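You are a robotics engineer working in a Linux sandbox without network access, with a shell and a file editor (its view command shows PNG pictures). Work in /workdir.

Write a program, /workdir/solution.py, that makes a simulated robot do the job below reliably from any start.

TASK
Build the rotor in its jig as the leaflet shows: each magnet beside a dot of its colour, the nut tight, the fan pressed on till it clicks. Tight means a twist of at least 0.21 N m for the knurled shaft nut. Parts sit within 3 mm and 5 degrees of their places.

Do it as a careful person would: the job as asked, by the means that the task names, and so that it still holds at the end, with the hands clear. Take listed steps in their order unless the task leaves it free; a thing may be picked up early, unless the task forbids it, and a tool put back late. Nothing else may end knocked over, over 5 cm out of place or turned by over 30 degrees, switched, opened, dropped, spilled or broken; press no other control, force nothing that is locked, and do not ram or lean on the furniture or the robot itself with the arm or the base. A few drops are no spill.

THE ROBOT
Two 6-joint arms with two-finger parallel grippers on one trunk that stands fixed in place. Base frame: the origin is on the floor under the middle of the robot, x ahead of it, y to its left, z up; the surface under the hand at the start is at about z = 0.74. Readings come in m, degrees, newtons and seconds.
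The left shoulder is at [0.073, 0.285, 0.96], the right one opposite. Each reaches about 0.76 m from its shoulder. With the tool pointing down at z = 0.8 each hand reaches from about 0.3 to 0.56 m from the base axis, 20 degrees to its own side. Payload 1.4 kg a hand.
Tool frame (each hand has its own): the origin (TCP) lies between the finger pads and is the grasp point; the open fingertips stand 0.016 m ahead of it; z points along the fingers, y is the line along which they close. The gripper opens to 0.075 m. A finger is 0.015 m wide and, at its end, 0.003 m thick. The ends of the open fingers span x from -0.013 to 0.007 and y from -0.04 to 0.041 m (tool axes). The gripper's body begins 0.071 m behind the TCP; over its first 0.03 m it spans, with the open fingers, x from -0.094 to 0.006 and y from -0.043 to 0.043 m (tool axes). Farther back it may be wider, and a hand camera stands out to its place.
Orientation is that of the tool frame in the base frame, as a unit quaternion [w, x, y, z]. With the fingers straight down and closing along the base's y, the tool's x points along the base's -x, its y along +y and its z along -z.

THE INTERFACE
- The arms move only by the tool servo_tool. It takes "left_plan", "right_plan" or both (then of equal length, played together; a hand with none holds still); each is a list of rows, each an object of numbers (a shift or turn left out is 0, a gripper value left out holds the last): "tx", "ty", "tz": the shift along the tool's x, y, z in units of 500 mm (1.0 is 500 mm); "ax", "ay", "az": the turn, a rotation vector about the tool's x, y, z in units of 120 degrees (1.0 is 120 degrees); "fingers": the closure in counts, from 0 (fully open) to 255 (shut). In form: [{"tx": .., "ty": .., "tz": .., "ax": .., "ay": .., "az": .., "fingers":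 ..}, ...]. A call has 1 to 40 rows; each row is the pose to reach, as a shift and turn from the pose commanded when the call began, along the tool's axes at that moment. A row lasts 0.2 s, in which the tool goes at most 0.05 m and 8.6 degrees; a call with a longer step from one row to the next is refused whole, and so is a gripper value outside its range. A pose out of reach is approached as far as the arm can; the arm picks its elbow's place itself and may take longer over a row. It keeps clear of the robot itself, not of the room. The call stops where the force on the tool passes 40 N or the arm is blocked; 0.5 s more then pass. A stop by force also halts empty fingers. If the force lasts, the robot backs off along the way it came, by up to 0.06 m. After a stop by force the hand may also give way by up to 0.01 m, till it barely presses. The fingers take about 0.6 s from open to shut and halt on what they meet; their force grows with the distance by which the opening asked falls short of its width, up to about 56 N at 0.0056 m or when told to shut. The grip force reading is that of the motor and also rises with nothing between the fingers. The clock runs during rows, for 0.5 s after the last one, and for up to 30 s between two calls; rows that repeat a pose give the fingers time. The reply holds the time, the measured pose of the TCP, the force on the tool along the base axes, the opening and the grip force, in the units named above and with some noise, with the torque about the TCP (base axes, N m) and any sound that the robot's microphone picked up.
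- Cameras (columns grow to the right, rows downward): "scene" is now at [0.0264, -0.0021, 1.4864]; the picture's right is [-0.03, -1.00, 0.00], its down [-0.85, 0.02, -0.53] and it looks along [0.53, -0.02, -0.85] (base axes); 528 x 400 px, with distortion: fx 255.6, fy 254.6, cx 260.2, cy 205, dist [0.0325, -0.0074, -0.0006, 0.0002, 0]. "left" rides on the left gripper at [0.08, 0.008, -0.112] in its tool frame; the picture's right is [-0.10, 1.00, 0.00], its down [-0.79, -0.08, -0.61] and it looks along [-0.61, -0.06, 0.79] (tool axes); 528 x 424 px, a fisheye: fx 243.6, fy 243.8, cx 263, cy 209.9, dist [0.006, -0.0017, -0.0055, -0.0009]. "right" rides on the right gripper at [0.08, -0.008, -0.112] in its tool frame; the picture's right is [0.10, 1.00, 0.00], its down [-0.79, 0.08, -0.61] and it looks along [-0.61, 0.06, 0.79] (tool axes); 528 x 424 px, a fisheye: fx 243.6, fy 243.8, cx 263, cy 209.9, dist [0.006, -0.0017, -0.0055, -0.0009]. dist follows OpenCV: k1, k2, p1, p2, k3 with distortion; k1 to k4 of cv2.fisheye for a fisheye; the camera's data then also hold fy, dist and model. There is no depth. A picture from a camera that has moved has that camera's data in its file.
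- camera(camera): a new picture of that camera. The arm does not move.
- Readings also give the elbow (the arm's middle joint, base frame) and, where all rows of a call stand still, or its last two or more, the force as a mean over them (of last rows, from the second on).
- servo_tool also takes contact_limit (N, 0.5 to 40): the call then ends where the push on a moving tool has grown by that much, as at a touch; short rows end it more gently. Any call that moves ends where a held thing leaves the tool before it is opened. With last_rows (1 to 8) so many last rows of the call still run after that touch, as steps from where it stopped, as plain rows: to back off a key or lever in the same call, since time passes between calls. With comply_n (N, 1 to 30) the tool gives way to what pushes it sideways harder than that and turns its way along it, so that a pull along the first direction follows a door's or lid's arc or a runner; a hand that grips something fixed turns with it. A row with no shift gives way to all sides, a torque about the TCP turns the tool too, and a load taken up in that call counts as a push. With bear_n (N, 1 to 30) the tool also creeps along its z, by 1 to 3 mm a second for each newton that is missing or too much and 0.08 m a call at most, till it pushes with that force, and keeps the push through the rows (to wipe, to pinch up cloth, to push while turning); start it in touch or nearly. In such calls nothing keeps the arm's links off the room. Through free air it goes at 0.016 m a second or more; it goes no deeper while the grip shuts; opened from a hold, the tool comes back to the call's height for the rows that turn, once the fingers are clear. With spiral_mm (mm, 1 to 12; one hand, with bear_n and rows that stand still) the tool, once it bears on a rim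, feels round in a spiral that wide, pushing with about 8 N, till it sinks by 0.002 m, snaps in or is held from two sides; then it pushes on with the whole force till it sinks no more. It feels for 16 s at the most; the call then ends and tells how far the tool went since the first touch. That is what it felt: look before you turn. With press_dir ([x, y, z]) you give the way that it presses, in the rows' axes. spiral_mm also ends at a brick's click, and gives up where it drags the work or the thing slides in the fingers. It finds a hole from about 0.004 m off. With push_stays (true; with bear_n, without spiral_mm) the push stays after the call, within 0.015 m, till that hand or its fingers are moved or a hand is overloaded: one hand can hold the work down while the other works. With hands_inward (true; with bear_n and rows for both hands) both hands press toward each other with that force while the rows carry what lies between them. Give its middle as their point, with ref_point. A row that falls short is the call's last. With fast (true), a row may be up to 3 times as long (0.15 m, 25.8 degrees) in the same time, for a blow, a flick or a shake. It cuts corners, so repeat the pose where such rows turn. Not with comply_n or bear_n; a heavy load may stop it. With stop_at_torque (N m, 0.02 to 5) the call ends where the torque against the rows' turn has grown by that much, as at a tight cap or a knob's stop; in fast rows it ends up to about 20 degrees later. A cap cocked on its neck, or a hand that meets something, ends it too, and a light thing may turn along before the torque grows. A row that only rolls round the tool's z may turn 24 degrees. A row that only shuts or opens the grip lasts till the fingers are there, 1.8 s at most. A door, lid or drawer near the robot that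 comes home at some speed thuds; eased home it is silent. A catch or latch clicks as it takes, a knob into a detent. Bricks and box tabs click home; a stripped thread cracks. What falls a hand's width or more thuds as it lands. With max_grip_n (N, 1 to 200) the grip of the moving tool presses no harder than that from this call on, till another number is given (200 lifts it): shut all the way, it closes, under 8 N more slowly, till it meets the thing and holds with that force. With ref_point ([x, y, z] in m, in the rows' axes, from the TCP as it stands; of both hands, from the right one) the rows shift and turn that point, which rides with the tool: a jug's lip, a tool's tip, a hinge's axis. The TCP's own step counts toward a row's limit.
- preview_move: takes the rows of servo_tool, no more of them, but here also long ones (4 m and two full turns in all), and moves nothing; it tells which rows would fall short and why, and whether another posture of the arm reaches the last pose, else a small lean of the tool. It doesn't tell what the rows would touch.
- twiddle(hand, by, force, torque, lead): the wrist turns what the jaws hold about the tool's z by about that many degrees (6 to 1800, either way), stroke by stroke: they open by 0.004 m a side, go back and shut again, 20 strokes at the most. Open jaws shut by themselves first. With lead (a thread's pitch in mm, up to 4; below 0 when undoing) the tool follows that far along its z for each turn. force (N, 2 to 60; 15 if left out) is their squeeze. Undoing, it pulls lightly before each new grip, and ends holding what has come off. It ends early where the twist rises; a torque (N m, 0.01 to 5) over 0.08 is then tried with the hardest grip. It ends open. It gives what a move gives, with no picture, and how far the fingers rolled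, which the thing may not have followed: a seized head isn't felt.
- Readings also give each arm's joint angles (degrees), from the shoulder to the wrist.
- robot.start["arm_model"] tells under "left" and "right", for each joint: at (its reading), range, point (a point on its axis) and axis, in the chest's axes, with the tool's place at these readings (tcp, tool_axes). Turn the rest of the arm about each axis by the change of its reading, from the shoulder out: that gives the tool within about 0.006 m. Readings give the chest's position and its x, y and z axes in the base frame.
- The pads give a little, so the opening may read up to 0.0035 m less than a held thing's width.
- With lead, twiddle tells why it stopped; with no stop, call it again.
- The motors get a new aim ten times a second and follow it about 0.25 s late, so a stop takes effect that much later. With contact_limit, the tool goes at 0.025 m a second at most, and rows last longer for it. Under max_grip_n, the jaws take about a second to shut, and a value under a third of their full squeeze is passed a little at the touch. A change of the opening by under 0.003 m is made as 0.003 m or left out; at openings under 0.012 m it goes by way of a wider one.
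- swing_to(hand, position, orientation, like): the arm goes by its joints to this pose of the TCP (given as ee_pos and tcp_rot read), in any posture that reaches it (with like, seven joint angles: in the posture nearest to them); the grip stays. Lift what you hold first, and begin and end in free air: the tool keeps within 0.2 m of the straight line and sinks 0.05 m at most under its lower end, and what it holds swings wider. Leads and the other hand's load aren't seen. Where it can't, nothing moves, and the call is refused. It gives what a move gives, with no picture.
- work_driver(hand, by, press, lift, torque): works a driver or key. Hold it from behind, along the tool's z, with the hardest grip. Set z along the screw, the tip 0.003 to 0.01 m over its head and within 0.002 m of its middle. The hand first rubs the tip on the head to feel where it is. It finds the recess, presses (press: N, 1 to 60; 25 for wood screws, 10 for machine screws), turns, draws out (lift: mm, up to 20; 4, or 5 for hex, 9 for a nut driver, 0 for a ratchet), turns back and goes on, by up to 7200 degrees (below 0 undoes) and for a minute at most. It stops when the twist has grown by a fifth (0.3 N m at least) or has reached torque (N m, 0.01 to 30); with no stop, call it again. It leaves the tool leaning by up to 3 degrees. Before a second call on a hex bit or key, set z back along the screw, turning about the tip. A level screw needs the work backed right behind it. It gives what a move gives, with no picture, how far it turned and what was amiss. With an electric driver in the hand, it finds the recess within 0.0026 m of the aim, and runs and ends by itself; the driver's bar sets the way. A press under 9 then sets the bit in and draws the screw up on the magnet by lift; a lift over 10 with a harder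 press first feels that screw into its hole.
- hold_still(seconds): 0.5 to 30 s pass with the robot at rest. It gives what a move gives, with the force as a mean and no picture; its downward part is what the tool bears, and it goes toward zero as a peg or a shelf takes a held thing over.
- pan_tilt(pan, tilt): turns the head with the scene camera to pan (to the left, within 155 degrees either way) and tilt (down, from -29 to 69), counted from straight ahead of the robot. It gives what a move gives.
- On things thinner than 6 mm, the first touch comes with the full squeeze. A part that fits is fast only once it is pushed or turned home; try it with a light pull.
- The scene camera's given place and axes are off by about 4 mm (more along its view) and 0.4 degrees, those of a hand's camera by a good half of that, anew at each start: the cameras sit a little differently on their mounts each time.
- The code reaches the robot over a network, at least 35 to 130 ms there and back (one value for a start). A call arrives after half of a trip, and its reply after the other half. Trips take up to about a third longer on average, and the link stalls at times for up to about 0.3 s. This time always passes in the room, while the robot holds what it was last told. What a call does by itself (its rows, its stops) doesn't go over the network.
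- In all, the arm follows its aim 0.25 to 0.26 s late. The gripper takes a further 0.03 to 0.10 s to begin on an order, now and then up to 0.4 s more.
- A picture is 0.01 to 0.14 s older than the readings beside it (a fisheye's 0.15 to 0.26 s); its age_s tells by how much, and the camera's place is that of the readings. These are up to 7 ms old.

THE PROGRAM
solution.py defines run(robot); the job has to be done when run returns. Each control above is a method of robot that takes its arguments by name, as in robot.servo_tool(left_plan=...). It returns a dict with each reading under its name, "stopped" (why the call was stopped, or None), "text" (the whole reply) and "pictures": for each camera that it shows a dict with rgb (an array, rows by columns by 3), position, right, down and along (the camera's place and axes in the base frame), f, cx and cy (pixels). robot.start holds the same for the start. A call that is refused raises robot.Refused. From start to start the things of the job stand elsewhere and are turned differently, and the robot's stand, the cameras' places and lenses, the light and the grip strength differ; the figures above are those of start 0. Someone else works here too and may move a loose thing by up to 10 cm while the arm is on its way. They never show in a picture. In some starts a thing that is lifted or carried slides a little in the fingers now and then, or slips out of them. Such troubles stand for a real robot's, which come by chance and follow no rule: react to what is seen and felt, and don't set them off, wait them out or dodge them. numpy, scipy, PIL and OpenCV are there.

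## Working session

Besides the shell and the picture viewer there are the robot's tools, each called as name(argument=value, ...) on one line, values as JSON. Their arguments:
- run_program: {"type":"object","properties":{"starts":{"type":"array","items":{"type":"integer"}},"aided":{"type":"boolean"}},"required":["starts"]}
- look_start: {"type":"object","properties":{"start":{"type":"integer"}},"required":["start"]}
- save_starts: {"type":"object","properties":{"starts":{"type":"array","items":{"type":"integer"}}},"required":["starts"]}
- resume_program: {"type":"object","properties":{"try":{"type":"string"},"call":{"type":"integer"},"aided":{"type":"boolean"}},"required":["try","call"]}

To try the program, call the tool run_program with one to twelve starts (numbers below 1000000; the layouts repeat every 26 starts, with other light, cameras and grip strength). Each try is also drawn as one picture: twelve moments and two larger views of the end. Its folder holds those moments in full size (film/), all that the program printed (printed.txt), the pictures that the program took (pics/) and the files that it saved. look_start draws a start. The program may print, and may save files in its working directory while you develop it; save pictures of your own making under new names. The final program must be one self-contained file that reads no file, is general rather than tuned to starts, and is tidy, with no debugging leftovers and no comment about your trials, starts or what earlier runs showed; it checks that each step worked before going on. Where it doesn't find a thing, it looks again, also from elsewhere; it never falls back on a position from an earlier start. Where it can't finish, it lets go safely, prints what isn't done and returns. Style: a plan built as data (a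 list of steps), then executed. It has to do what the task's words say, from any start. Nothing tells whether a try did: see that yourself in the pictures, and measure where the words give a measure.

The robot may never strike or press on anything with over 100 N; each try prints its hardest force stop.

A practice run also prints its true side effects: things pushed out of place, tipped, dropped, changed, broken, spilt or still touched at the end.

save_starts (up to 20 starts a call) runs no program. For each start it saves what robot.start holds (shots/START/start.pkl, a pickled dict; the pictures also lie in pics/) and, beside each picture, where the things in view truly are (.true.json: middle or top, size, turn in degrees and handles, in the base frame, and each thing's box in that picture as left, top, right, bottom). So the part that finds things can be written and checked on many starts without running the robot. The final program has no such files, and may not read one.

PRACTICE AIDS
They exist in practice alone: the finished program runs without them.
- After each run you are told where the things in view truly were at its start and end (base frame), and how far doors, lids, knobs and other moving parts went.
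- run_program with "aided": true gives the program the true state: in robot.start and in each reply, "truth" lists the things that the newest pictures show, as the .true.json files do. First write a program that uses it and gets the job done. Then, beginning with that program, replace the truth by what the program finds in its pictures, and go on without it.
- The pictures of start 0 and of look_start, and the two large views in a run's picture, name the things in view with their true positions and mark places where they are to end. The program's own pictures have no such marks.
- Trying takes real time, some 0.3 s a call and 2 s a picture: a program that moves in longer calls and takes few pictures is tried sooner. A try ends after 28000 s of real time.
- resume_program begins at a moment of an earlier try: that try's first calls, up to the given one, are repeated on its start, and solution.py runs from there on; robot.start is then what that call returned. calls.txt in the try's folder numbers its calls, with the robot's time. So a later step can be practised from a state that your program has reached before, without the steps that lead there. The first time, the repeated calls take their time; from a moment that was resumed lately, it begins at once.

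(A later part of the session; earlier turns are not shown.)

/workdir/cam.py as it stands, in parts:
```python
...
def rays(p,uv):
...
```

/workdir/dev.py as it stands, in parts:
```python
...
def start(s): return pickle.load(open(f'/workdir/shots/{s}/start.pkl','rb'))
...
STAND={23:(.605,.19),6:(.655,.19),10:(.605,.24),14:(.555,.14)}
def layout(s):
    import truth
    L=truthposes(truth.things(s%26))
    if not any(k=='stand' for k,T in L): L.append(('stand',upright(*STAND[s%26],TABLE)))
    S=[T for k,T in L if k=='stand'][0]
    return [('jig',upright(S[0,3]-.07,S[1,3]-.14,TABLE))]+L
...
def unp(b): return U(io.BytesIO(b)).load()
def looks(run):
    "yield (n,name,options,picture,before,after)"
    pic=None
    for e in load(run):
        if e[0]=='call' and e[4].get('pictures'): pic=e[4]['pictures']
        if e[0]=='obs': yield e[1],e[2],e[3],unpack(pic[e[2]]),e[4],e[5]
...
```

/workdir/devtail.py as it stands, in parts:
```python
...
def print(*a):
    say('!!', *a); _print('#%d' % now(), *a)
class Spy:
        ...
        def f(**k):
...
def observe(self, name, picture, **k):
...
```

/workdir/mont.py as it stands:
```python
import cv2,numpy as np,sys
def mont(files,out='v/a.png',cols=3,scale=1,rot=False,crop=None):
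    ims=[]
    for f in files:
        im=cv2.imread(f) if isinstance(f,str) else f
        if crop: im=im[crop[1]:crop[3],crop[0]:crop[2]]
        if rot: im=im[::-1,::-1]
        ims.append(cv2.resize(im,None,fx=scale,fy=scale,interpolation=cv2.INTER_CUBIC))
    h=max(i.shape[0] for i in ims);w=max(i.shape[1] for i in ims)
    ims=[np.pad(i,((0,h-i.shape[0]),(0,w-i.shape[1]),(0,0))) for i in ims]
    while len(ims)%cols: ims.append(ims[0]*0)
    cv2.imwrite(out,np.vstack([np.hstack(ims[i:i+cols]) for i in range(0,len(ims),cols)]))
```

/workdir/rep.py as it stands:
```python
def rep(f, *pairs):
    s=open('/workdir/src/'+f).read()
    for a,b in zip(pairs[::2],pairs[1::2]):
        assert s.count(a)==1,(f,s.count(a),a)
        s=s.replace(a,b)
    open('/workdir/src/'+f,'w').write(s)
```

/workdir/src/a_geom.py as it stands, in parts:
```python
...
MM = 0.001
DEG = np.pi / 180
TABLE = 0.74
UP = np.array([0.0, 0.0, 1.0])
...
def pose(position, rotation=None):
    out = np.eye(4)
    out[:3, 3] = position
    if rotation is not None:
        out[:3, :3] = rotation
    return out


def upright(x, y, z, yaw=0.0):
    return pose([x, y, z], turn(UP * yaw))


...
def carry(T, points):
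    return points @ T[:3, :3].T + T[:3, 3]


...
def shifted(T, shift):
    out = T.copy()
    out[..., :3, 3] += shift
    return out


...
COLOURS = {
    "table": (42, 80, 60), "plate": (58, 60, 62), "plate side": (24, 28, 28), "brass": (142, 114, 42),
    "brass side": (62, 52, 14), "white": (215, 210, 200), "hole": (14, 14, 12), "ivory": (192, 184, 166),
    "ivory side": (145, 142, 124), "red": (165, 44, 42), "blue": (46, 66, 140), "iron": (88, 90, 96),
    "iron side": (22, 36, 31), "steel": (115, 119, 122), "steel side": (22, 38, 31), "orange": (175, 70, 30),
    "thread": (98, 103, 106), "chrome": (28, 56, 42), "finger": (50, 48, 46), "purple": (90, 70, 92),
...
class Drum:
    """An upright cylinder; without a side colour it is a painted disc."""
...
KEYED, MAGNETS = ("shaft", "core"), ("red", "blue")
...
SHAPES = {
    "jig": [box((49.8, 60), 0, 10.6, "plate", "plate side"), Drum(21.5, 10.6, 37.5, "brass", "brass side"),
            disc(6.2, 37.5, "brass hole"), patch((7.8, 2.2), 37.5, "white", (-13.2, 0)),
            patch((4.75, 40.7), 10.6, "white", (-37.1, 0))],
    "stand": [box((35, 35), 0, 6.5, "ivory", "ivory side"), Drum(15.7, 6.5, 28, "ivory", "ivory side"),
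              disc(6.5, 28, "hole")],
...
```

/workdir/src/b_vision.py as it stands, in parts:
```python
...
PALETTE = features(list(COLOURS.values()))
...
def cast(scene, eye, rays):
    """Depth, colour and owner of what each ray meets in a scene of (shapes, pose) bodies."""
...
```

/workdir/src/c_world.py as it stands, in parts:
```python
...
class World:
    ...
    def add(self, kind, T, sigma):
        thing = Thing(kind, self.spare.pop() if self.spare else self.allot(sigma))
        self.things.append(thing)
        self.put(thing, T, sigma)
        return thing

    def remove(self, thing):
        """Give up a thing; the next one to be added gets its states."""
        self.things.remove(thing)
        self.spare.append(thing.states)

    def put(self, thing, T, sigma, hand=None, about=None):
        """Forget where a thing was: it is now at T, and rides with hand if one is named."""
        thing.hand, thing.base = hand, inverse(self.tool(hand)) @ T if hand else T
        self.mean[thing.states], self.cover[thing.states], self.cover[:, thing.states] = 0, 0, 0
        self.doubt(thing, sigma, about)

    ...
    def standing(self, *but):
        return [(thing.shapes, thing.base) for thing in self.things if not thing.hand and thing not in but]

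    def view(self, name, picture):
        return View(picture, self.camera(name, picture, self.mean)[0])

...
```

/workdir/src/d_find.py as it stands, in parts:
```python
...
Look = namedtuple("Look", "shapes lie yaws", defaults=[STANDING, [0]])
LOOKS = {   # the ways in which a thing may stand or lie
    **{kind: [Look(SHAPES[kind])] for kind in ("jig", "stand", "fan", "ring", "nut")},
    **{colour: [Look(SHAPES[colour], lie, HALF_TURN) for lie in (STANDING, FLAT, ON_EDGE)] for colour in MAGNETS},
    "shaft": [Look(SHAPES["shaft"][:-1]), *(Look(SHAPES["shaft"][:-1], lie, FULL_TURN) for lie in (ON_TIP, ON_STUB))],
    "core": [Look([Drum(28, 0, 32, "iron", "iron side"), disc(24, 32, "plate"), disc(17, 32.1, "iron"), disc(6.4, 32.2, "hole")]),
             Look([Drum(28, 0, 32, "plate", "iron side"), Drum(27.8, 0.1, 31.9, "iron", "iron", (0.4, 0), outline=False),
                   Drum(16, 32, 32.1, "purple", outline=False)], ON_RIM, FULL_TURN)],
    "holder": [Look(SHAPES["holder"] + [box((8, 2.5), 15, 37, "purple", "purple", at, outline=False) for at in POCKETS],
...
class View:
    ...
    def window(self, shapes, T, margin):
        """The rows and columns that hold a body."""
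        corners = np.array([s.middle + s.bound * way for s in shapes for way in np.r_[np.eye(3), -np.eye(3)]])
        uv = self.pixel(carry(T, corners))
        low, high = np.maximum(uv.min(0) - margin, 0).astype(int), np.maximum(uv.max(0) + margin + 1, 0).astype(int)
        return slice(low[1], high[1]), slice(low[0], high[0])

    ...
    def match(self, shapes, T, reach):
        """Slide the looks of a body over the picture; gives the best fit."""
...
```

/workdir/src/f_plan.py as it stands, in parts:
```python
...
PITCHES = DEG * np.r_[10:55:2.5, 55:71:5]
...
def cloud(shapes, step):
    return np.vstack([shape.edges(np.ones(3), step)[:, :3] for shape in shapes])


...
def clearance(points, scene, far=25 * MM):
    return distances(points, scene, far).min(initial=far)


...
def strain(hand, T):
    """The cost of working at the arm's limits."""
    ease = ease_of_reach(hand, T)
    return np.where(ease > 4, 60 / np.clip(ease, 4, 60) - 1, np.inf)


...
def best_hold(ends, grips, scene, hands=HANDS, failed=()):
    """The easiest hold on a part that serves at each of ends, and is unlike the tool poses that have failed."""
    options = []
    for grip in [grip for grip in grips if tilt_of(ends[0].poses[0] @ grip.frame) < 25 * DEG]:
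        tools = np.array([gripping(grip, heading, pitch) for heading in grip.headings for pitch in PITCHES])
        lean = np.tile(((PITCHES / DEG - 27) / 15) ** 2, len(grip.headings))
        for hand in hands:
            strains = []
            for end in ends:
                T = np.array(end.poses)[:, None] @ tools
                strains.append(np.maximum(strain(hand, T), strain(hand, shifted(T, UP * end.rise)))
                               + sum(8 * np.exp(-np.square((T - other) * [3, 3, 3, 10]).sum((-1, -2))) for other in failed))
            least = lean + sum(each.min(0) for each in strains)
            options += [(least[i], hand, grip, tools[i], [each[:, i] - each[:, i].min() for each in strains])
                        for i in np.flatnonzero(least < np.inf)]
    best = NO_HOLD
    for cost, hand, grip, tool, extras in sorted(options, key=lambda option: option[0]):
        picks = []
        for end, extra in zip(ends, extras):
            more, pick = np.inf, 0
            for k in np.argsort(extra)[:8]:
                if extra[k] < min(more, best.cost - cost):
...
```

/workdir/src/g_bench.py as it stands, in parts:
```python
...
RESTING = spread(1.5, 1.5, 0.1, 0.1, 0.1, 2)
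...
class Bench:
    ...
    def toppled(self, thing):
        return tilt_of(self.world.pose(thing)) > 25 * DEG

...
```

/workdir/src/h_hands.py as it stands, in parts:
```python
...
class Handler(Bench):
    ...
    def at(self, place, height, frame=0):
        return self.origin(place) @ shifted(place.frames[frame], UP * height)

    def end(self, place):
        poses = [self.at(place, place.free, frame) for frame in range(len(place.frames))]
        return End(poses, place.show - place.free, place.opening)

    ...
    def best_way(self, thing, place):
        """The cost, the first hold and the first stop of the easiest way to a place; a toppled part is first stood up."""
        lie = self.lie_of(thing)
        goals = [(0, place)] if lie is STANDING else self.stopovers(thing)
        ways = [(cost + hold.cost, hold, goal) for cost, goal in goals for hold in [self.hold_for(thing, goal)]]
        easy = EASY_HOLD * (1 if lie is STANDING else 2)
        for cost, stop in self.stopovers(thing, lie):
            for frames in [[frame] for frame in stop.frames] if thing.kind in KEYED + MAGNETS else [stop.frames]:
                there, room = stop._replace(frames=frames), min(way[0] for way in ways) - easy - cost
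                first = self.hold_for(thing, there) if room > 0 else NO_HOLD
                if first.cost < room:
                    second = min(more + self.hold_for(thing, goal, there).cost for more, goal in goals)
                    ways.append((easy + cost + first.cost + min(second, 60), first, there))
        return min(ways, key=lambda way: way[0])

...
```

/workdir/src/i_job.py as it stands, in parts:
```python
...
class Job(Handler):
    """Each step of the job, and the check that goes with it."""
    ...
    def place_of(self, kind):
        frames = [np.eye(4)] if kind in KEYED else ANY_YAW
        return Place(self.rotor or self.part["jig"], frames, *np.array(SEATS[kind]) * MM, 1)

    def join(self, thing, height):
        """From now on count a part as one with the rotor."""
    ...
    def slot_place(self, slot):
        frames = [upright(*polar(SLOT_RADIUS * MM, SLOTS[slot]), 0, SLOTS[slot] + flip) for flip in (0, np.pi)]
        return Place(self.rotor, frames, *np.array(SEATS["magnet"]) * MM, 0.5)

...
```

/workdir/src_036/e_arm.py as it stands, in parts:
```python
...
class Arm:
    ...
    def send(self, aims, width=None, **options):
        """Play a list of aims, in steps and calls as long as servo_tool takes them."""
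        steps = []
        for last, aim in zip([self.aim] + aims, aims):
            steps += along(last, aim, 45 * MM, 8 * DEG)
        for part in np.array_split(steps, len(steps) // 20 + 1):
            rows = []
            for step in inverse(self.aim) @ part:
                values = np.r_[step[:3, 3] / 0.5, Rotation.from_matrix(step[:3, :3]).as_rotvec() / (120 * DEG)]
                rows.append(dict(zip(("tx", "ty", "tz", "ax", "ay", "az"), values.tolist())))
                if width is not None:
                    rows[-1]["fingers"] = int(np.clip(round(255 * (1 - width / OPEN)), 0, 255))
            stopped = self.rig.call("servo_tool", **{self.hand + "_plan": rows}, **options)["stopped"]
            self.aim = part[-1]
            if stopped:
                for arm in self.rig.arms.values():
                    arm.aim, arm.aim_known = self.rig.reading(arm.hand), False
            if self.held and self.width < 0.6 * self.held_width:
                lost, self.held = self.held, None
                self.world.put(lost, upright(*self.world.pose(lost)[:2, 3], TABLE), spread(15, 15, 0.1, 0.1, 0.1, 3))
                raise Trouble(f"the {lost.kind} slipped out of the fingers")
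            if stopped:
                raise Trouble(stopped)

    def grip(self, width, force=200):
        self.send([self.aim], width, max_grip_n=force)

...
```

View /workdir/v/a.png

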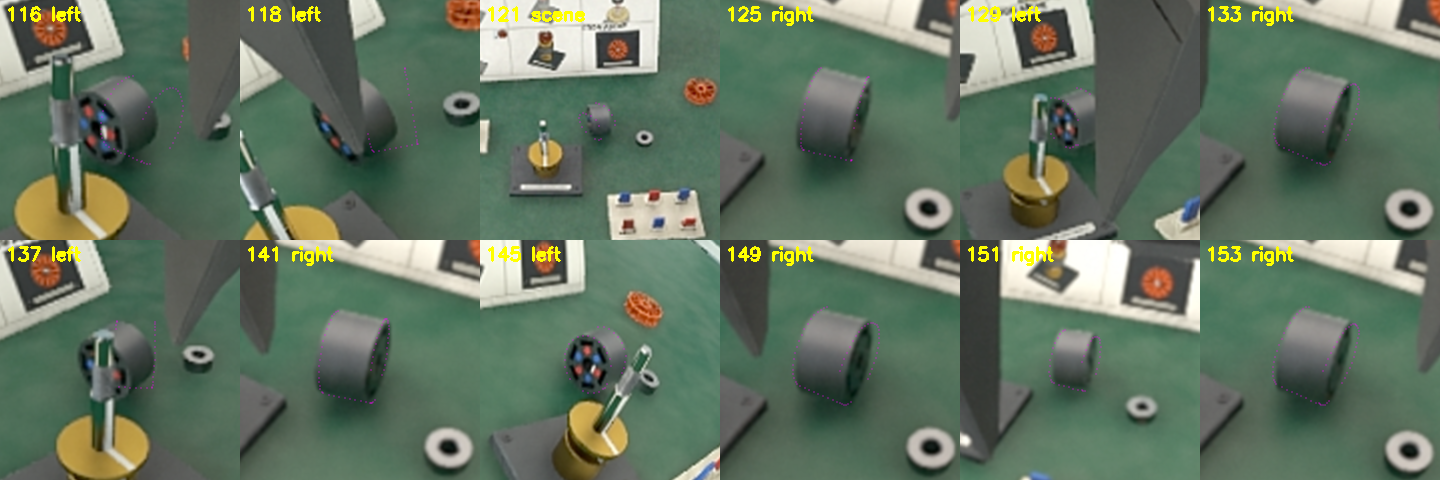

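```bash
cd /workdir && python3 - <<'EOF'
from rep import rep
rep('d_find.py','Look([Drum(28, 0, 32, "iron side", "iron side"), Drum(27.8','Look([Drum(28, 0, 32, "plate", "iron side"), Drum(27.8')
EOF
python3 t41.py 033_start3 core 112 160 | cut -c1-80; sed -n 196,262p runs/036_start7/trace.txt | sed -E 's/ M \[[^]]*\]//; s/servo_tool/st/; s/ bias \[[^]]*\]//; s/ \[\]$//; s/  +/ /g' | cut -c1-150
```

```text
116 left True 0.70 tilt 90 x-up 1 axis -165 [-11.65 -13.36   0.  ]  | true 90 10
118 left True 0.65 tilt 90 x-up 1 axis -120 [ -6.86 -21.88   0.  ]  | true 90 10
121 scene True 0.78 tilt 90 x-up 1 axis 135 [-1.4   6.46  0.  ]  | true 90 10.0 
125 right True 0.84 tilt 90 x-up 1 axis -75 [3.08 3.42 0.  ]  | true 90 10.0 [62
129 left True 0.70 tilt 90 x-up 1 axis 105 [4.35 5.8  0.  ]  | true 90 10.0 [625
133 right True 0.82 tilt 90 x-up 1 axis -90 [2.25 2.   0.  ]  | true 90 10.0 [62
137 left True 0.76 tilt 90 x-up 1 axis -135 [ -3.3  -14.75   0.  ]  | true 90 10
141 right True 0.81 tilt 90 x-up 1 axis -75 [1.04 3.02 0.  ]  | true 90 10.0 [62
145 left True 0.65 tilt 90 x-up 1 axis 105 [0.74 5.62 0.  ]  | true 90 10.0 [625
149 right True 0.79 tilt 90 x-up 1 axis -90 [1.7  2.28 0.  ]  | true 90 10.0 [62
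151 right True 0.85 tilt 90 x-up 1 axis -90 [-2.63  2.14  0.  ]  | true 90 10.0 
153 right True 0.83 tilt 90 x-up 1 axis -90 [1.46 2.39 0.  ]  | true 90 10.0 [62
155 right True 0.83 tilt 90 x-up 1 axis -90 [-0.39  1.5   0.  ]  | true 90 10.0 
157 right True 0.82 tilt 90 x-up 1 axis -90 [2.63 2.58 0.  ]  | true 90 10.0 [62
159 right True 0.76 tilt 90 x-up 1 axis -90 [0.04 1.38 0.  ]  | true 90 10.0 [62
located blue (392.4 -1.9 1.5) tilt -0.9,0.2 yaw 0.4 TRUE (386 -1 0) tilt 0 yaw 1 
way blue 4.4 left cost 4.4 w16 pitch 40 direct
 #283 st l 200 F [-0.9, -1.7, -1.5] w 28.2 g 0.0
 #286 look l [-2.8 -1.5 -1.7] ho76 ji71 fa80 ro47 bl53 re100 bl75
 #287 settle 1 [-2.7 0.7 -1.3]
 #288 look l [-0.6 -1.1 -0.4] ho76 ji57 st31 nu0 ro53 bl41 re100 bl20
 #289 settle 1 [ 0.4 0.6 -0. ]
 #290 look l [ 0.3 0.8 -0.4] ho66 ji63 st25 nu0 ro51 bl26 re100 bl30
!! put a magnet into slot 4: the blue isn't where it was
 #291 st l 200 F [-0.4, -0.2, 0.8] w 40.2 g 0.2
 #293 st l 200 F [1.4, -2.2, -1.0] w 75.0 g 0.0
 #295 look l [ 2.1 2.2 -0.2] ho100 ji65 st96 fa80 nu23 ro66 re83 bl62
stands out 3 None
 #300 look r [0.5 1. 1.4] ho99 ji92 fa82 nu12 ro67
located holder (496.5 -106.5 -0.2) tilt 0.1,0.1 yaw -72.0 TRUE (490 -104 0) tilt 0 yaw 19 
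magnets ['red', 'blue']
way blue 16.4 right cost 3.2 w5 pitch 23 via (390.0 0.0 0.0) tilt 0.0,0.0 yaw -15.0
 #301 st r 200 F [-1.2, 0.5, 0.4] w 19.2 g 0.1
 #303 look r [0.6 1. 4.1] ho90 ji62 fa62 nu7 re81 bl77
 #304 settle 1 [-0.4 0.8 2. ]
 #305 look r [ 0.2 -1.8 1.2] ho96 ji31 fa68 nu33 re92 bl64
 #306 settle 1 [-0.8 -0.1 -0. ]
 #307 look r [ 0.2 -0.4 0.3] ho96 ji28 fa56 nu23 re96 bl58
 #307 settle 0 [-1.1 0.1 0. ]
 #308 st r 50 F [-3.0, -0.7, 1.6] w 4.0 g 50.8
attached blue (534.1 -144.4 4.8) tilt 0.1,-0.2 yaw 16.8 TRUE (529 -141 5) tilt 1 yaw 18
 #313 look r [ 1.6 -5.3 -1.7] ho87 ji80 nu8 ro40 bl23 held blue [0. 0. 0. 0. 0. 0.]
 #313 look r [-0.1 -0. 0.1] ho91 ji82 nu8 ro40 bl23 held blue [ 0. 0. 0. -0. -0. 0.]
 #313 look r [-0. -0. 0.1] ho91 ji82 nu8 ro40 bl36 held blue [-0.4 0.6 1. 1.4 0.2 0.8]
 #315 settle 2 [ 0.1 0.1 -0.4]
 #316 look r [-0.7 -0.1 -0.5] ho95 ji81 nu4 ro35 bl28 held blue [-0. 0. 0. 0. 0. 0.]
 #316 look r [-0. -0. 0.] ho95 ji84 nu4 ro37 bl41 held blue [ 0. -1.3 0.9 -0.6 -1.1 2.5]
 #316 look r [-0. -0. 0.] ho95 ji83 nu4 ro37 bl37 held blue [ 0.6 -0.4 0.5 -0.2 -0.5 -4.2]
 #317 settle 1 [0.4 0.1 0.4]
 #318 look r [0. 0.2 0.2] ho94 ji80 nu16 ro33 bl33 held blue [-0.4 -1.5 1. -2. 0.7 -0.6]
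 #318 look r [-0. -0. 0.] ho94 ji81 nu16 ro33 bl21 held blue [-0. -0. -0. -0. 0. 0.]
 #318 look r [-0. -0. 0.] ho94 ji80 nu16 ro33 bl30 held blue [-0. -0. -0. -0. 0. 0.]
 #326 settle 8 [ 0.5 -0.2 -0.1]
 #328 look r [ 0.3 -0.5 0.2] ho92 ji75 nu18 ro46 bl26 held blue [ 0. -0. 0. 0. -0. -0.]
 feel -3.0 (0, 0, 0) -> [-0.1 -0.9 1.4] F [-0.5, -1.5, 12.9] TRUE (405 3 0) tilt 90 yaw 5
 #330 look r [ 0.2 -0.7 0.2] ho94 ji74 ro46 bl28 held blue [ 0. -0. -0. -0. -0. 0.]
 feel -3.0 (0, 0, 2) -> [-0. -0.6 1.6] F [-3.3, -3.4, 10.2] TRUE (405 3 0) tilt 90 yaw 5
 #331 st r F [-0.8, -2.8, 17.0] w 4.0 g 51.1
 #332 look r [ 0.8 -1.2 0.2] ho94 ji75 nu5 ro42 bl27 held blue [-0. -0. 0. 0. 0. 0.]
 feel -3.0 (0, 0, -2) -> [ 0.2 -0.1 1.6] F [-0.8, -2.8, 17.0] TRUE (405 3 0) tilt 90 yaw 5
 #334 st r 200 F [-1.7, -1.2, 0.9] w 19.1 g 0.2
 #336 st r 200 F [-0.7, -0.1, -1.1] w 75.0 g 0.0
 #338 look r [ 1.9 -1.9 -0.8] ho100 ji91 fa91 nu13 ro56 re76 bl71
located blue (388.4 0.2 1.1) tilt -0.3,-0.1 yaw -17.6 TRUE (383 0 0) tilt 0 yaw -15 
way blue 5.6 left cost 5.6 w16 pitch 38 direct
 #341 st l 200 F [0.2, 2.0, 0.6] w 28.2 g 0.1
 #344 look l [-2.4 -2.1 -0.1] ho82 ji85 st57 fa92 ro50 re64 bl43
 #345 settle 1 [-0.5 -2. -0.9]
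 #346 look l [-1. -0.4 -0.5] ho77 ji61 st42 fa50 ro60 re95 bl32
!! put a magnet into slot 4: the blue isn't where it was
 #347 st l 200 F [-1.2, 1.4, 0.5] w 40.2 g 0.0
 #349 st l 200 F [0.9, 0.0, -0.4] w 75.0 g 0.0
 #351 look l [ 2.1 2.6 -0.6] ho98 ji77 st100 fa88 nu33 ro66 re83
stands out 3 None
 #356 look r [0.1 1.6 0.9] ho99 ji91 fa90 nu16 ro68
located holder (497.0 -106.2 -0.4) tilt -0.1,0.2 yaw -71.8 TRUE (491 -104 0) tilt 0 yaw 19 
magnets ['red']
 #358 look r [ 1.3 -2.2 -0.8] ho100 ji86 st86 fa88 nu16 ro65 bl41
 #364 look l [-3.1 -0.6 -0.5] ho98 ji85 fa70 nu4 ro69 re70 bl36
located blue (418.1 7.6 -0.0) tilt 0.0,0.0 yaw 12.4 TRUE (405 3 0) tilt 90 yaw 5 
way blue 8.3 left cost 8.3 w16 pitch 38 direct
 #365 st l 200 F [-1.0, 0.3, 0.2] w 27.4 g 0.0
```

```bash
cd /workdir && cat > t42.py <<'EOF'
from dev import *
for n,name,k,pic,b,a in looks('033_start3'):
    if n not in (116,145,151,125): continue
    w=unp(a);v=w.view(name,pic);L=LOOKS['core'][1]
    T=upright(.625,-.039,TABLE,-80*DEG)@L.lie;f=v.match(L.shapes,T,np.array([5,5]));T=f.pose
    win=v.window(L.shapes,T,0);_,c,o=cast([(L.shapes,T)],v.eye,v.rays[win].reshape(-1,3))
    print(n,'%.2f'%f.likeness,*[(list(COLOURS)[ci],int((c==ci).sum()),v.colours[win].reshape(-1,3)[c==ci].mean(0).round(2),(PALETTE[ci]-PALETTE[0]).round(2)) for ci in set(c[o>=0])])
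for n,name,k,pic,b,a in looks('036_start7'):
    if n not in (240,288,290,313,316,328,346): continue
    w=unp(b)
    for t in w.things:
        if t.kind in MAGNETS: t.shapes=SHAPES[t.kind]
    print(n,{t.kind+str(i):round(s,2) for i,(t,s) in enumerate(w.observe(name,pic).items()) if t.kind in MAGNETS})
EOF
python3 t42.py | sed 's/array//g; s/, dtype=float32//g; s/np.float64//g'
```

```text
116 0.58 ('iron', 382, ([ 0.16,  0.34, -0.04]), ([ 0.24,  0.5 , -0.04])) ('plate', 379, ([-0.44,  0.27, -0.07]), ([-0.02,  0.49, -0.02])) ('purple', 242, ([-0.21,  0.39, -0.09]), ([ 0.17,  0.73, -0.08])) ('iron side', 214, ([-0.44,  0.17, -0.04]), ([-0.41,  0.19, -0.03]))
125 0.84 ('iron', 634, ([ 0.12,  0.31, -0.05]), ([ 0.24,  0.5 , -0.04])) ('iron side', 553, ([-0.44,  0.13, -0.04]), ([-0.41,  0.19, -0.03]))
145 0.42 ('iron', 135, ([ 0.11,  0.34, -0.04]), ([ 0.24,  0.5 , -0.04])) ('plate', 230, ([-0.5 ,  0.28, -0.06]), ([-0.02,  0.49, -0.02])) ('purple', 163, ([-0.34,  0.39, -0.1 ]), ([ 0.17,  0.73, -0.08])) ('iron side', 48, ([-0.31,  0.21, -0.04]), ([-0.41,  0.19, -0.03]))
151 0.86 ('iron', 251, ([ 0.16,  0.3 , -0.04]), ([ 0.24,  0.5 , -0.04])) ('iron side', 287, ([-0.4 ,  0.14, -0.04]), ([-0.41,  0.19, -0.03]))
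240 {'blue3': (0.81), 'red4': (0.61), 'blue5': (0.67)}
288 {'blue5': (0.74), 'red6': (1.0), 'blue7': (1.0)}
290 {'blue5': (0.87), 'red6': (1.0), 'blue7': (1.0)}
313 {'blue4': (0.79)}
313 {'blue4': (0.76)}
313 {'blue4': (0.62)}
316 {'blue4': (0.92)}
316 {'blue4': (0.94)}
316 {'blue4': (0.64)}
328 {'blue4': (0.82)}
346 {'red5': (0.95), 'blue6': (0.81)}
```

```bash
cd /workdir && python3 - <<'EOF'
from rep import rep
rep('d_find.py','Look([Drum(28, 0, 32, "plate", "iron side"), Drum(27.8','Look([Drum(28, 0, 32, "iron side", "iron side"), Drum(27.8',
'Drum(16, 32, 32.1, "purple", outline=False)','Drum(17, 32, 32.1, "plate side", outline=False)')
EOF
python3 t41.py 033_start3 core 112 160 | cut -c1-80
cat > t43.py <<'EOF'
# planner dry run for toppled things: t43 kind lie n seed
from dev import *
class FR:
    Refused=Exception
    def __init__(s,st): s.start=st
kind=sys.argv[1];lie=globals()[sys.argv[2]];rng=np.random.default_rng(int(sys.argv[4]))
def ds(h,T):
    t=T@h.tool;p=np.arctan2(t[2,0]*-1,-t[2,2])/DEG
    return f"{h.hand[0]}w{h.grip.width*1e3:.0f}c{h.cost:.0f}p{p:.0f}"
for i in range(int(sys.argv[3])):
    s=int(rng.choice([x for x in range(26) if x!=23]));job=Job(FR(start(s)));w=job.world;t0=time.time();out=[]
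    for k,T in layout(s):
        t=w.add(k,T,RESTING)
        if k in MAGNETS: job.magnets.append(t)
        else: job.part[k]=t
    if kind in MAGNETS:
        for k in ('shaft','core'): p=job.place_of(k);w.put(job.part[k],job.at(p,p.rest),RESTING);job.join(job.part[k],p.rest)
        rng.shuffle(job.magnets)
        for m in job.magnets[:rng.integers(0,5)]: w.remove(m)
        t=job.magnets[-1];place=job.slot_place(rng.integers(6))
    else: t=job.part[kind];place=job.place_of(kind)
    p0=w.pose(t)[:3,3]
    while True:
        xy=p0[:2]+rng.normal(size=2)*.04;yaw=rng.uniform(-90,90)*DEG if kind in MAGNETS else rng.uniform(-180,180)*DEG;ok=False
        for z in (0,4.6*MM):
            T=upright(*xy,TABLE+z,yaw)@lie;P=carry(T,cloud(SHAPES[kind],2*MM))
            if clearance(P+UP*.0005,w.standing(t))>0 and (z==0 or clearance(carry(T,UP[None]*.016)*[1,1,0]+UP*(TABLE+.002),w.standing(t))<0): ok=True;break
        if ok: break
    w.put(t,T,RESTING);out.append('(%d,%d,%d) %d'%(*(xy*1e3),z*1e3,yaw/DEG))
    for _ in range(5):
        c,h,stop=job.best_way(t,place)
        if c==np.inf: out.append('DRAG');break
        T0=w.pose(t);T=job.at(stop,stop.rest,h.picks[1]);w.put(t,T,RESTING);out.append(ds(h,T0)+'>'+ds(h,T).split('p')[1]+('' if stop is place else ' STAND' if stop.carrier else ' LIE' if job.toppled(t) else ' UP'))
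        if stop is place: break
    print(s,'%.0fs'%(time.time()-t0),*out,flush=True)
EOF
(python3 t43.py red FLAT 16 0 > o1.txt 2>&1 & (python3 t43.py red ON_EDGE 4 1; python3 t43.py shaft ON_TIP 8 2; python3 t43.py shaft ON_STUB 3 2;  python3 t43.py core ON_RIM 4 2) > o2.txt 2>&1; wait); cat o1.txt o2.txt
```

```text
116 left True 0.70 tilt 90 x-up 1 axis -75 [-1.71  4.24  0.  ]  | true 90 10.0 [
118 left True 0.65 tilt 90 x-up 1 axis -120 [ -6.86 -21.88   0.  ]  | true 90 10
121 scene True 0.78 tilt 90 x-up 1 axis 135 [-1.4   6.46  0.  ]  | true 90 10.0 
125 right True 0.84 tilt 90 x-up 1 axis -75 [3.08 3.42 0.  ]  | true 90 10.0 [62
129 left True 0.72 tilt 90 x-up 1 axis -75 [4.35 5.8  0.  ]  | true 90 10.0 [625
133 right True 0.82 tilt 90 x-up 1 axis -90 [2.25 2.   0.  ]  | true 90 10.0 [62
137 left True 0.76 tilt 90 x-up 1 axis -135 [ -3.3  -14.75   0.  ]  | true 90 10
141 right True 0.81 tilt 90 x-up 1 axis -75 [1.04 3.02 0.  ]  | true 90 10.0 [62
145 left True 0.69 tilt 90 x-up 1 axis -75 [0.74 5.62 0.  ]  | true 90 10.0 [625
149 right True 0.79 tilt 90 x-up 1 axis -90 [1.7  2.28 0.  ]  | true 90 10.0 [62
151 right True 0.85 tilt 90 x-up 1 axis -90 [-2.63  2.14  0.  ]  | true 90 10.0 
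153 right True 0.83 tilt 90 x-up 1 axis -90 [1.46 2.39 0.  ]  | true 90 10.0 [62
155 right True 0.83 tilt 90 x-up 1 axis -90 [-0.39  1.5   0.  ]  | true 90 10.0 
157 right True 0.82 tilt 90 x-up 1 axis -90 [2.63 2.58 0.  ]  | true 90 10.0 [62
159 right True 0.76 tilt 90 x-up 1 axis -90 [0.04 1.38 0.  ]  | true 90 10.0 [62
Still running in the background as job /tmp/bash_jobs.1000/b931dcc93597 (pid 8625).
```

```bash
cd /workdir && cat o1.txt o2.txt
```

```text
21 140s (332,-114,0) -83 rw16c1p25>25 LIE lw16c5p48>-42 UP rw16c3p35>35
20 2s (446,-202,0) 16 rw16c6p48>-42 UP rw16c3p30>30
7 51s (561,-83,0) 59 rw16c21p48>-42 UP lw5c7p45>45
10 2s (404,-47,0) -8 lw16c5p48>-42 UP lw16c4p28>28
22 2s (379,-126,0) 14 lw16c5p48>-42 UP lw16c6p38>38
22 1s (451,-284,0) 23 rw16c10p48>-42 UP rw5c4p35>35
19 142s (472,12,0) 89 lw32c1p30>30 LIE rw16c5p48>-42 UP rw5c5p40>40
15 137s (399,-133,4) -15 rw32c6p25>25 LIE lw16c5p48>-42 UP lw16c5p38>38
7 2s (441,-4,0) 86 rw16c11p48>-42 UP lw16c2p33>33
20 2s (439,-273,0) 54 rw16c5p48>-42 UP rw16c4p30>30
3 2s (374,-151,0) 41 rw16c7p48>-42 UP lw16c3p35>35
4 2s (575,-25,0) -28 lw16c8p48>-42 UP lw16c3p28>28
18 2s (406,-160,0) -38 lw16c8p48>-42 UP lw5c4p35>35
11 150s (459,-72,4) -16 lw5c10p35>35 LIE lw5c4p50>-40 UP lw5c4p35>35
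7 2s (453,-162,0) -35 lw5c7p50>-40 UP lw16c3p35>35
13 2s (541,-102,0) 83 rw5c5p50>-40 UP lw5c3p38>38
2 25s (457,73,0) 75 rw5c18p48>-42 UP lw5c4p35>35
20 8s (552,137,0) -146 lw12c4p25>25 LIE lw12c11p40>-66 STAND rw12c4p50>50
6 3s (507,163,0) -112 lw12c18p38>-68 STAND lw12c4p50>50
22 3s (328,97,0) 22 lw12c11p50>-56 STAND lw12c2p43>43 STAND lw12c2p40>40
1 1s (429,184,0) 60 lw12c10p40>-66 STAND rw12c4p50>50
24 8s (636,-76,0) -55 lw12c9p50>-56 UP lw12c3p45>45
10 7s (457,176,0) 99 lw12c6p20>20 LIE lw12c5p40>-66 STAND lw12c2p38>38
25 1s (684,168,0) 69 DRAG
7 3s (274,76,0) -107 lw12c15p40>-66 STAND lw12c3p45>45 STAND lw12c3p45>45
20 1s (552,137,0) -146 lw12c2p23>80 STAND rw12c7p55>55
6 2s (507,163,0) -112 lw12c2p23>80 STAND lw12c11p60>60
22 3s (328,97,0) 22 lw12c6p23>-34 STAND lw12c2p43>43 STAND lw12c2p40>40
20 79s (422,20,0) -146 lw32c1p30>30 LIE lw56c5p52>-37 UP lw56c3p45>45
6 34s (686,426,0) -112 lw32c5p50>50 LIE lw56c5p52>-37 UP lw56c3p40>40
22 2s (427,-36,0) 22 rw56c5p52>-37 UP rw56c2p35>35
1 1s (485,53,0) 60 rw56c4p52>-37 UP rw56c3p33>33
```

```bash
cd /workdir && kill -- -$(cat /tmp/bash_jobs.1000/b931dcc93597/pid); python3 - <<'EOF'
from rep import rep
rep('f_plan.py',
'''        lean = np.tile(((PITCHES / DEG - 27) / 15) ** 2, len(grip.headings))
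''','',
'''                strains.append(np.maximum(strain(hand, T), strain(hand, shifted(T, UP * end.rise)))
                               + sum(8 * np.exp(-np.square((T - other) * [3, 3, 3, 10]).sum((-1, -2))) for other in failed))
            least = lean + sum(each.min(0) for each in strains)
''','''                lean = ((np.arccos(-T[..., 2, 2]) / DEG - 27) / 15) ** 2 / len(ends)
                shunned = sum(8 * np.exp(-np.square((T - other) * [3, 3, 3, 10]).sum((-1, -2))) for other in failed)
                strains.append(np.maximum(strain(hand, T), strain(hand, shifted(T, UP * end.rise))) + lean + shunned)
            least = sum(each.min(0) for each in strains)
''')
rep('h_hands.py',
'''min(way[0] for way in ways) - easy - cost
''','''min(way[0] for way in ways) - 1.3 * easy - cost
''',
'for more, goal in goals)\n','for more, goal in goals[:2])\n')
EOF
(timeout 500 python3 t43.py red FLAT 24 0 > o1.txt 2>&1 & (timeout 250 python3 t43.py shaft ON_TIP 8 2; timeout 200 python3 t43.py shaft ON_STUB 3 2) > o2.txt 2>&1; wait); cat o1.txt o2.txt
```

```text
21 28s (332,-114,0) -83 rw16c1p25>25 LIE lw16c5p50>-40 UP rw16c3p35>35
20 2s (446,-202,0) 16 rw16c5p50>-40 UP rw16c3p30>30
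7 2s (561,-83,0) 59 rw16c20p48>-42 UP lw5c7p45>45
10 1s (404,-47,0) -8 lw16c5p50>-40 UP lw16c4p28>28
22 1s (379,-126,0) 14 lw16c4p50>-40 UP lw16c6p38>38
22 1s (451,-284,0) 23 rw16c10p48>-42 UP rw5c4p35>35
19 12s (472,12,0) 89 lw32c1p30>30 LIE lw16c5p50>-40 UP lw16c8p48>48
15 15s (399,-133,4) -15 rw32c6p25>25 LIE lw16c4p50>-40 UP lw16c5p38>38
7 1s (441,-4,0) 86 rw16c10p48>-42 UP lw16c2p33>33
20 1s (439,-273,0) 54 rw16c5p50>-40 UP rw16c4p30>30
3 1s (374,-151,0) 41 rw16c6p48>-42 UP lw16c3p35>35
4 1s (575,-25,0) -28 lw16c7p48>-42 UP lw16c3p28>28
18 1s (406,-160,0) -38 lw16c7p50>-40 UP lw5c4p35>35
11 12s (381,-141,0) -88 rw32c3p30>30 LIE lw16c4p50>-40 UP lw16c3p28>28
2 1s (452,-141,0) 85 rw16c5p50>-40 UP rw16c5p43>43
17 13s (525,-151,0) -57 rw32c2p28>28 LIE lw16c5p50>-40 UP lw16c3p33>33
6 1s (407,-67,0) 64 rw16c5p50>-40 UP lw16c3p40>40
25 1s (368,65,0) 4 rw16c5p50>-40 UP rw16c5p35>35
18 2s (475,32,0) 16 rw16c9p48>-42 UP rw5c8p50>50
0 1s (407,-323,0) 83 rw16c12p48>-42 UP rw16c3p30>30
4 1s (574,-49,0) 67 rw16c7p48>-42 UP rw16c5p43>43
4 1s (642,-152,0) 0 rw16c23p45>-45 UP lw16c2p33>33
22 1s (387,-176,0) -54 lw16c4p50>-40 UP lw16c4p33>33
17 13s (496,-157,0) 74 rw16c2p23>23 LIE lw16c4p50>-40 UP lw5c4p35>35
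20 4s (552,137,0) -146 lw12c4p25>25 LIE lw12c14p40>-66 STAND rw12c4p50>50
6 0s (507,163,0) -112 lw12c22p38>-68 STAND lw12c4p50>50
22 3s (328,97,0) 22 lw12c12p50>-56 STAND lw12c2p40>40 STAND lw12c3p45>45
1 0s (429,184,0) 60 lw12c13p40>-66 STAND rw12c4p50>50
24 2s (636,-76,0) -55 lw12c10p50>-56 UP lw12c3p45>45
10 5s (457,176,0) 99 lw12c6p20>20 LIE lw12c8p43>-63 STAND lw12c2p38>38
25 1s (684,168,0) 69 DRAG
7 3s (274,76,0) -107 lw12c18p40>-66 STAND lw12c3p45>45 STAND lw12c3p45>45
20 0s (552,137,0) -146 lw12c9p20>77 STAND rw12c7p55>55
6 3s (507,163,0) -112 lw12c6p10>67 STAND lw12c3p48>48 STAND lw12c3p48>48
22 3s (328,97,0) 22 lw12c7p23>-34 STAND lw12c2p40>40 STAND lw12c3p45>45
```

```bash
cd /workdir && wc -l src/*.py && cat build.sh && cat devtail.py && ps aux | grep python | head
```

```text
  308 src/a_geom.py
  142 src/b_vision.py
  225 src/c_world.py
  134 src/d_find.py
  149 src/e_arm.py
  189 src/f_plan.py
  176 src/g_bench.py
  253 src/h_hands.py
  201 src/i_job.py
 1777 total
#!/bin/sh
cd /workdir; cat src/*.py devtail.py "$@" > solution.py; python3 -m py_compile solution.py && wc -l solution.py


# ======== development harness (not part of the final program)
import pickle, traceback, os, sys, types, io
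np.set_printoptions(linewidth=200, precision=2, suppress=True)
def mmdeg(v): return np.asarray(v) * [1e3, 1e3, 1e3, 1 / DEG, 1 / DEG, 1 / DEG]
LOG = []; OUT = []; RESUME = None; STOP = 99
_print = print
def say(*a):
    s = ' '.join(str(x) for x in a); OUT.append(s)
def print(*a):
    say('!!', *a); _print('#%d' % now(), *a)
class Spy:
    def __init__(self, robot): self._r = robot; self.start = robot.start; self.Refused = robot.Refused; self.n = 0
    def __getattr__(self, name):
        def f(**k):
            r = getattr(self._r, name)(**k); self.n += 1
            e = {a: b for a, b in r.items() if a != 'pictures'}
            if r.get('pictures'):
                e['pictures'] = {c: {**p, 'rgb': cv2.imencode('.png', p['rgb'], [cv2.IMWRITE_PNG_COMPRESSION, 1])[1]} for c, p in r['pictures'].items()}
            LOG.append(('call', self.n, name, k, e))
            if name != 'camera':
                extra = [l for l in r['text'].split('\n') if not l.startswith(('time:', 'left_', 'right_', 'chest', 'head pan', 'left joints allow', 'right joints allow', 'truth'))]
                h = 'left' if 'left_plan' in k else 'right'
                if r['stopped'] or extra or 'max_grip_n' in k or np.linalg.norm(r[h + '_force']) > 15:
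                    say(' #%d' % self.n, name, h[0], k.get('max_grip_n', ''), 'F', r[h + '_force'], 'M', r[h + '_torque'], 'w %.1f' % (r[h + '_width'] * 1e3), 'g', r[h + '_gripper_force'], [x[:200] for x in extra])
            return r
        return f
def dump():
    pickle.dump(LOG, open('log.pkl', 'wb')); open('trace.txt', 'w').write('\n'.join(OUT) + '\n')
JOB = [None]
def now(): return JOB[0].rig.robot.n if JOB[0] else 0
def desc(T):
    return '(%.1f %.1f %.1f) tilt %.1f,%.1f yaw %.1f' % (*(T[:3, 3] - [0, 0, TABLE]) * 1e3, T[0, 2] / DEG, T[1, 2] / DEG, yaw_of(T) / DEG)
def wrapm(cls, name, post, pre=None):
    f = getattr(cls, name)
    def g(self, *a, **k):
        n = now()
        if pre: pre(self, *a, **k)
        r = f(self, *a, **k)
        if post: post(self, r, n, *a, **k)
        return r
    setattr(cls, name, g)
_obs = World.observe
def observe(self, name, picture, **k):
    before = pickle.dumps(self); t = time.process_time()
    r = _obs(self, name, picture, **k)
    LOG.append(('obs', now(), name, k, before, pickle.dumps(self)))
    old = pickle.loads(before)
    if name != 'scene': old.note(name, picture.told @ inverse(MOUNT[name]))
    say(' #%d look %s' % (now(), name[0]), mmdeg(gap(old.tool(name), self.tool(name)))[:3].round(1) if name != 'scene' else '',
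          ' '.join(f'{k.kind[:2]}{int(v*100)}' for k, v in r.items()),
          *['held %s %s' % (t.kind, mmdeg(gap(old.pose(o), old.tool(t.hand) @ t.base)).round(1)) for t, o in zip(self.things, old.things) if t.hand])
    return r
World.observe = observe
NAMES = {'shaft': 'collared', 'core': 'core', 'ring': 'ring', 'nut': 'nut', 'fan': 'fan', 'red': 'red m', 'blue': 'blue m', 'holder': 'magnet holder', 'stand': 'shaft holder'}
def truth(thing):
    job = JOB[0]; p = job.world.pose(thing)[:3, 3]
    T = [t for t in job.rig.state.get('truth') or [] if NAMES.get(thing.kind, '?') in t['name']]
    if not T: return ''
    t = min(T, key=lambda t: np.linalg.norm(np.array(t['centre']) - p))
    return 'TRUE (%d %d %d) tilt %d yaw %d' % (t['centre'][0] * 1e3, t['centre'][1] * 1e3, round((t['foot_top_z'][0] - TABLE) * 1e3), t['tilt'], t['yaw'] + 90)
def hdesc(h, T=None): return '%s cost %.1f w%d pitch %.0f' % (h.hand, h.cost, h.grip.width * 1e3, np.arccos(-h.tool[2, 2]) / DEG) if h.hand else 'none'
wrapm(Arm, "settle", lambda s, r, n, goal, point, within, *a, **k: say(' #%d settle %d' % (now(), now() - n), ((carry(goal, point) - carry(s.tool, point)) * 1e3).round(1), 'bias', mmdeg(s.bias)[:3].round(1)))
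wrapm(Arm, 'send', lambda s, r, n, aims, width=None, **k: LOG.append(('aim', now(), s.hand, aims[-1], s.rig.reading(s.hand), s.held and s.held.kind, len(aims))))
wrapm(Arm, 'bear', lambda s, r, n, rot, pushes, *a: say(' #%d bear' % now(), pushes[-1], 'F', s.rig.state[s.hand + '_force'], 'tip', ((carry(s.tool, TIP) - UP * TABLE) * 1e3).round(1)))
wrapm(Bench, 'locate', lambda s, r, n, t: say('located', t.kind, desc(s.world.pose(t)), truth(t), s.dots if t.kind == 'core' else ''))
wrapm(Bench, 'spot', lambda s, r, n, t, v: say('spot', t.kind, r, desc(s.world.pose(t)), truth(t)))
wrapm(Bench, 'examine', lambda s, r, n, t: say('examined', t.kind, bool(r), desc(s.world.pose(t)), truth(t)))
wrapm(Bench, 'read_magnets', lambda s, r, n: say('magnets', [m.kind for m in s.magnets]))
wrapm(Handler, 'best_way', lambda s, r, n, t, p: say('way', t.kind, '%.1f' % r[0], hdesc(r[1]), 'direct' if r[2] is p else 'via ' + desc(s.at(r[2], 0))))
wrapm(Handler, 'attach', lambda s, r, n, arm, t: say('attached', t.kind, desc(s.world.pose(t)), truth(t)))
wrapm(Handler, 'feel', lambda s, r, n, arm, p, h, d: say('   feel %.1f' % (h * 1e3), d, '->', (r * 1e3).round(1), 'F', s.rig.state[arm.hand + '_force'], truth(arm.held)))
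wrapm(Job, 'rests_at', lambda s, r, n, kind, h, w: say('rests', kind, r, (s.offset(s.part[kind], s.place_of(kind)) * 1e3).round(1), truth(s.part[kind])))
wrapm(Job, 'stands_out', lambda s, r, n, slot: say('stands out', slot, r))
def _tw(s, r, n, goals, **k):
    job = JOB[0]
    if job and job.tightening and s.width < 30 * MM: say('   leg M %.2f w %.1f' % (s.rig.state[s.hand + '_torque'][2], s.width * 1e3), truth(job.part['nut'])[5:], yaw_true('collared'))
def yaw_true(name): return [t['yaw'] + 90 for t in JOB[0].rig.state.get('truth') or [] if name in t['name']]
wrapm(Arm, 'follow', lambda s, r, n, goals, *a, **k: _tw(s, r, n, goals))
Job.tightening = False
def mark(job, tag=''):
    robot = job.rig.robot; job.rig.robot = None; pic = job.picture; job.picture = None; pics = job.rig.state.pop('pictures', None)
    LOG.append(('mark', robot.n, tag, pickle.dumps(job))); job.rig.robot = robot; job.picture = pic
wrapm(Bench, 'look', lambda s, r, n, *a, **k: mark(s, now()))
CLASSES = ('Job', 'Rig', 'World', 'Arm', 'Thing', 'Drum', 'Block', 'Hold', 'Grip', 'End', 'Place', 'Look', 'Fit')
_m = types.ModuleType('sol'); _m.__dict__.update(globals()); sys.modules['sol'] = _m
for _c in CLASSES: globals()[_c].__module__ = 'sol'
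def begin(robot, run=None, tag=None):
    sys.modules['sol'] = _m
    robot = Spy(robot); LOG.append(('start', {k: v for k, v in robot.start.items() if k != 'pictures'}))
    if run:
        e = [e for e in pickle.load(open(f'/workdir/runs/{run}/log.pkl', 'rb')) if e[0] == 'mark' and e[2] == tag][-1]
        job = pickle.loads(e[3]); job.rig.robot = robot; robot.n = e[1]; job.rig.take(robot.start)
    else: job = Job(robot)
    JOB[0] = job
    return job
def steps(job, first=0, last=99):
    for number, step in list(enumerate(PLAN))[first:last]:
        mark(job, 'step%d' % number); say('==== step', number, step.text, 'call', now(), 't', job.rig.state['time'], 'real', time.strftime('%H:%M:%S'))
        job.tightening = number == 11
        if not job.attempt(step):
            job.attempt(PLAN[-1]); print('NOT DONE', step.text); return
    print('done, twist %.2f' % job.twist, 't', job.rig.state['time'])
def run(robot):
    try:
        job = begin(robot, *(RESUME[:2] if RESUME else ()))
        steps(job, RESUME[2] if RESUME else 0, STOP)
    except Exception: print(traceback.format_exc())
    dump()
agent     8807  0.0  0.0   4320  2692 ?        S    20:20   0:00 grep python
```

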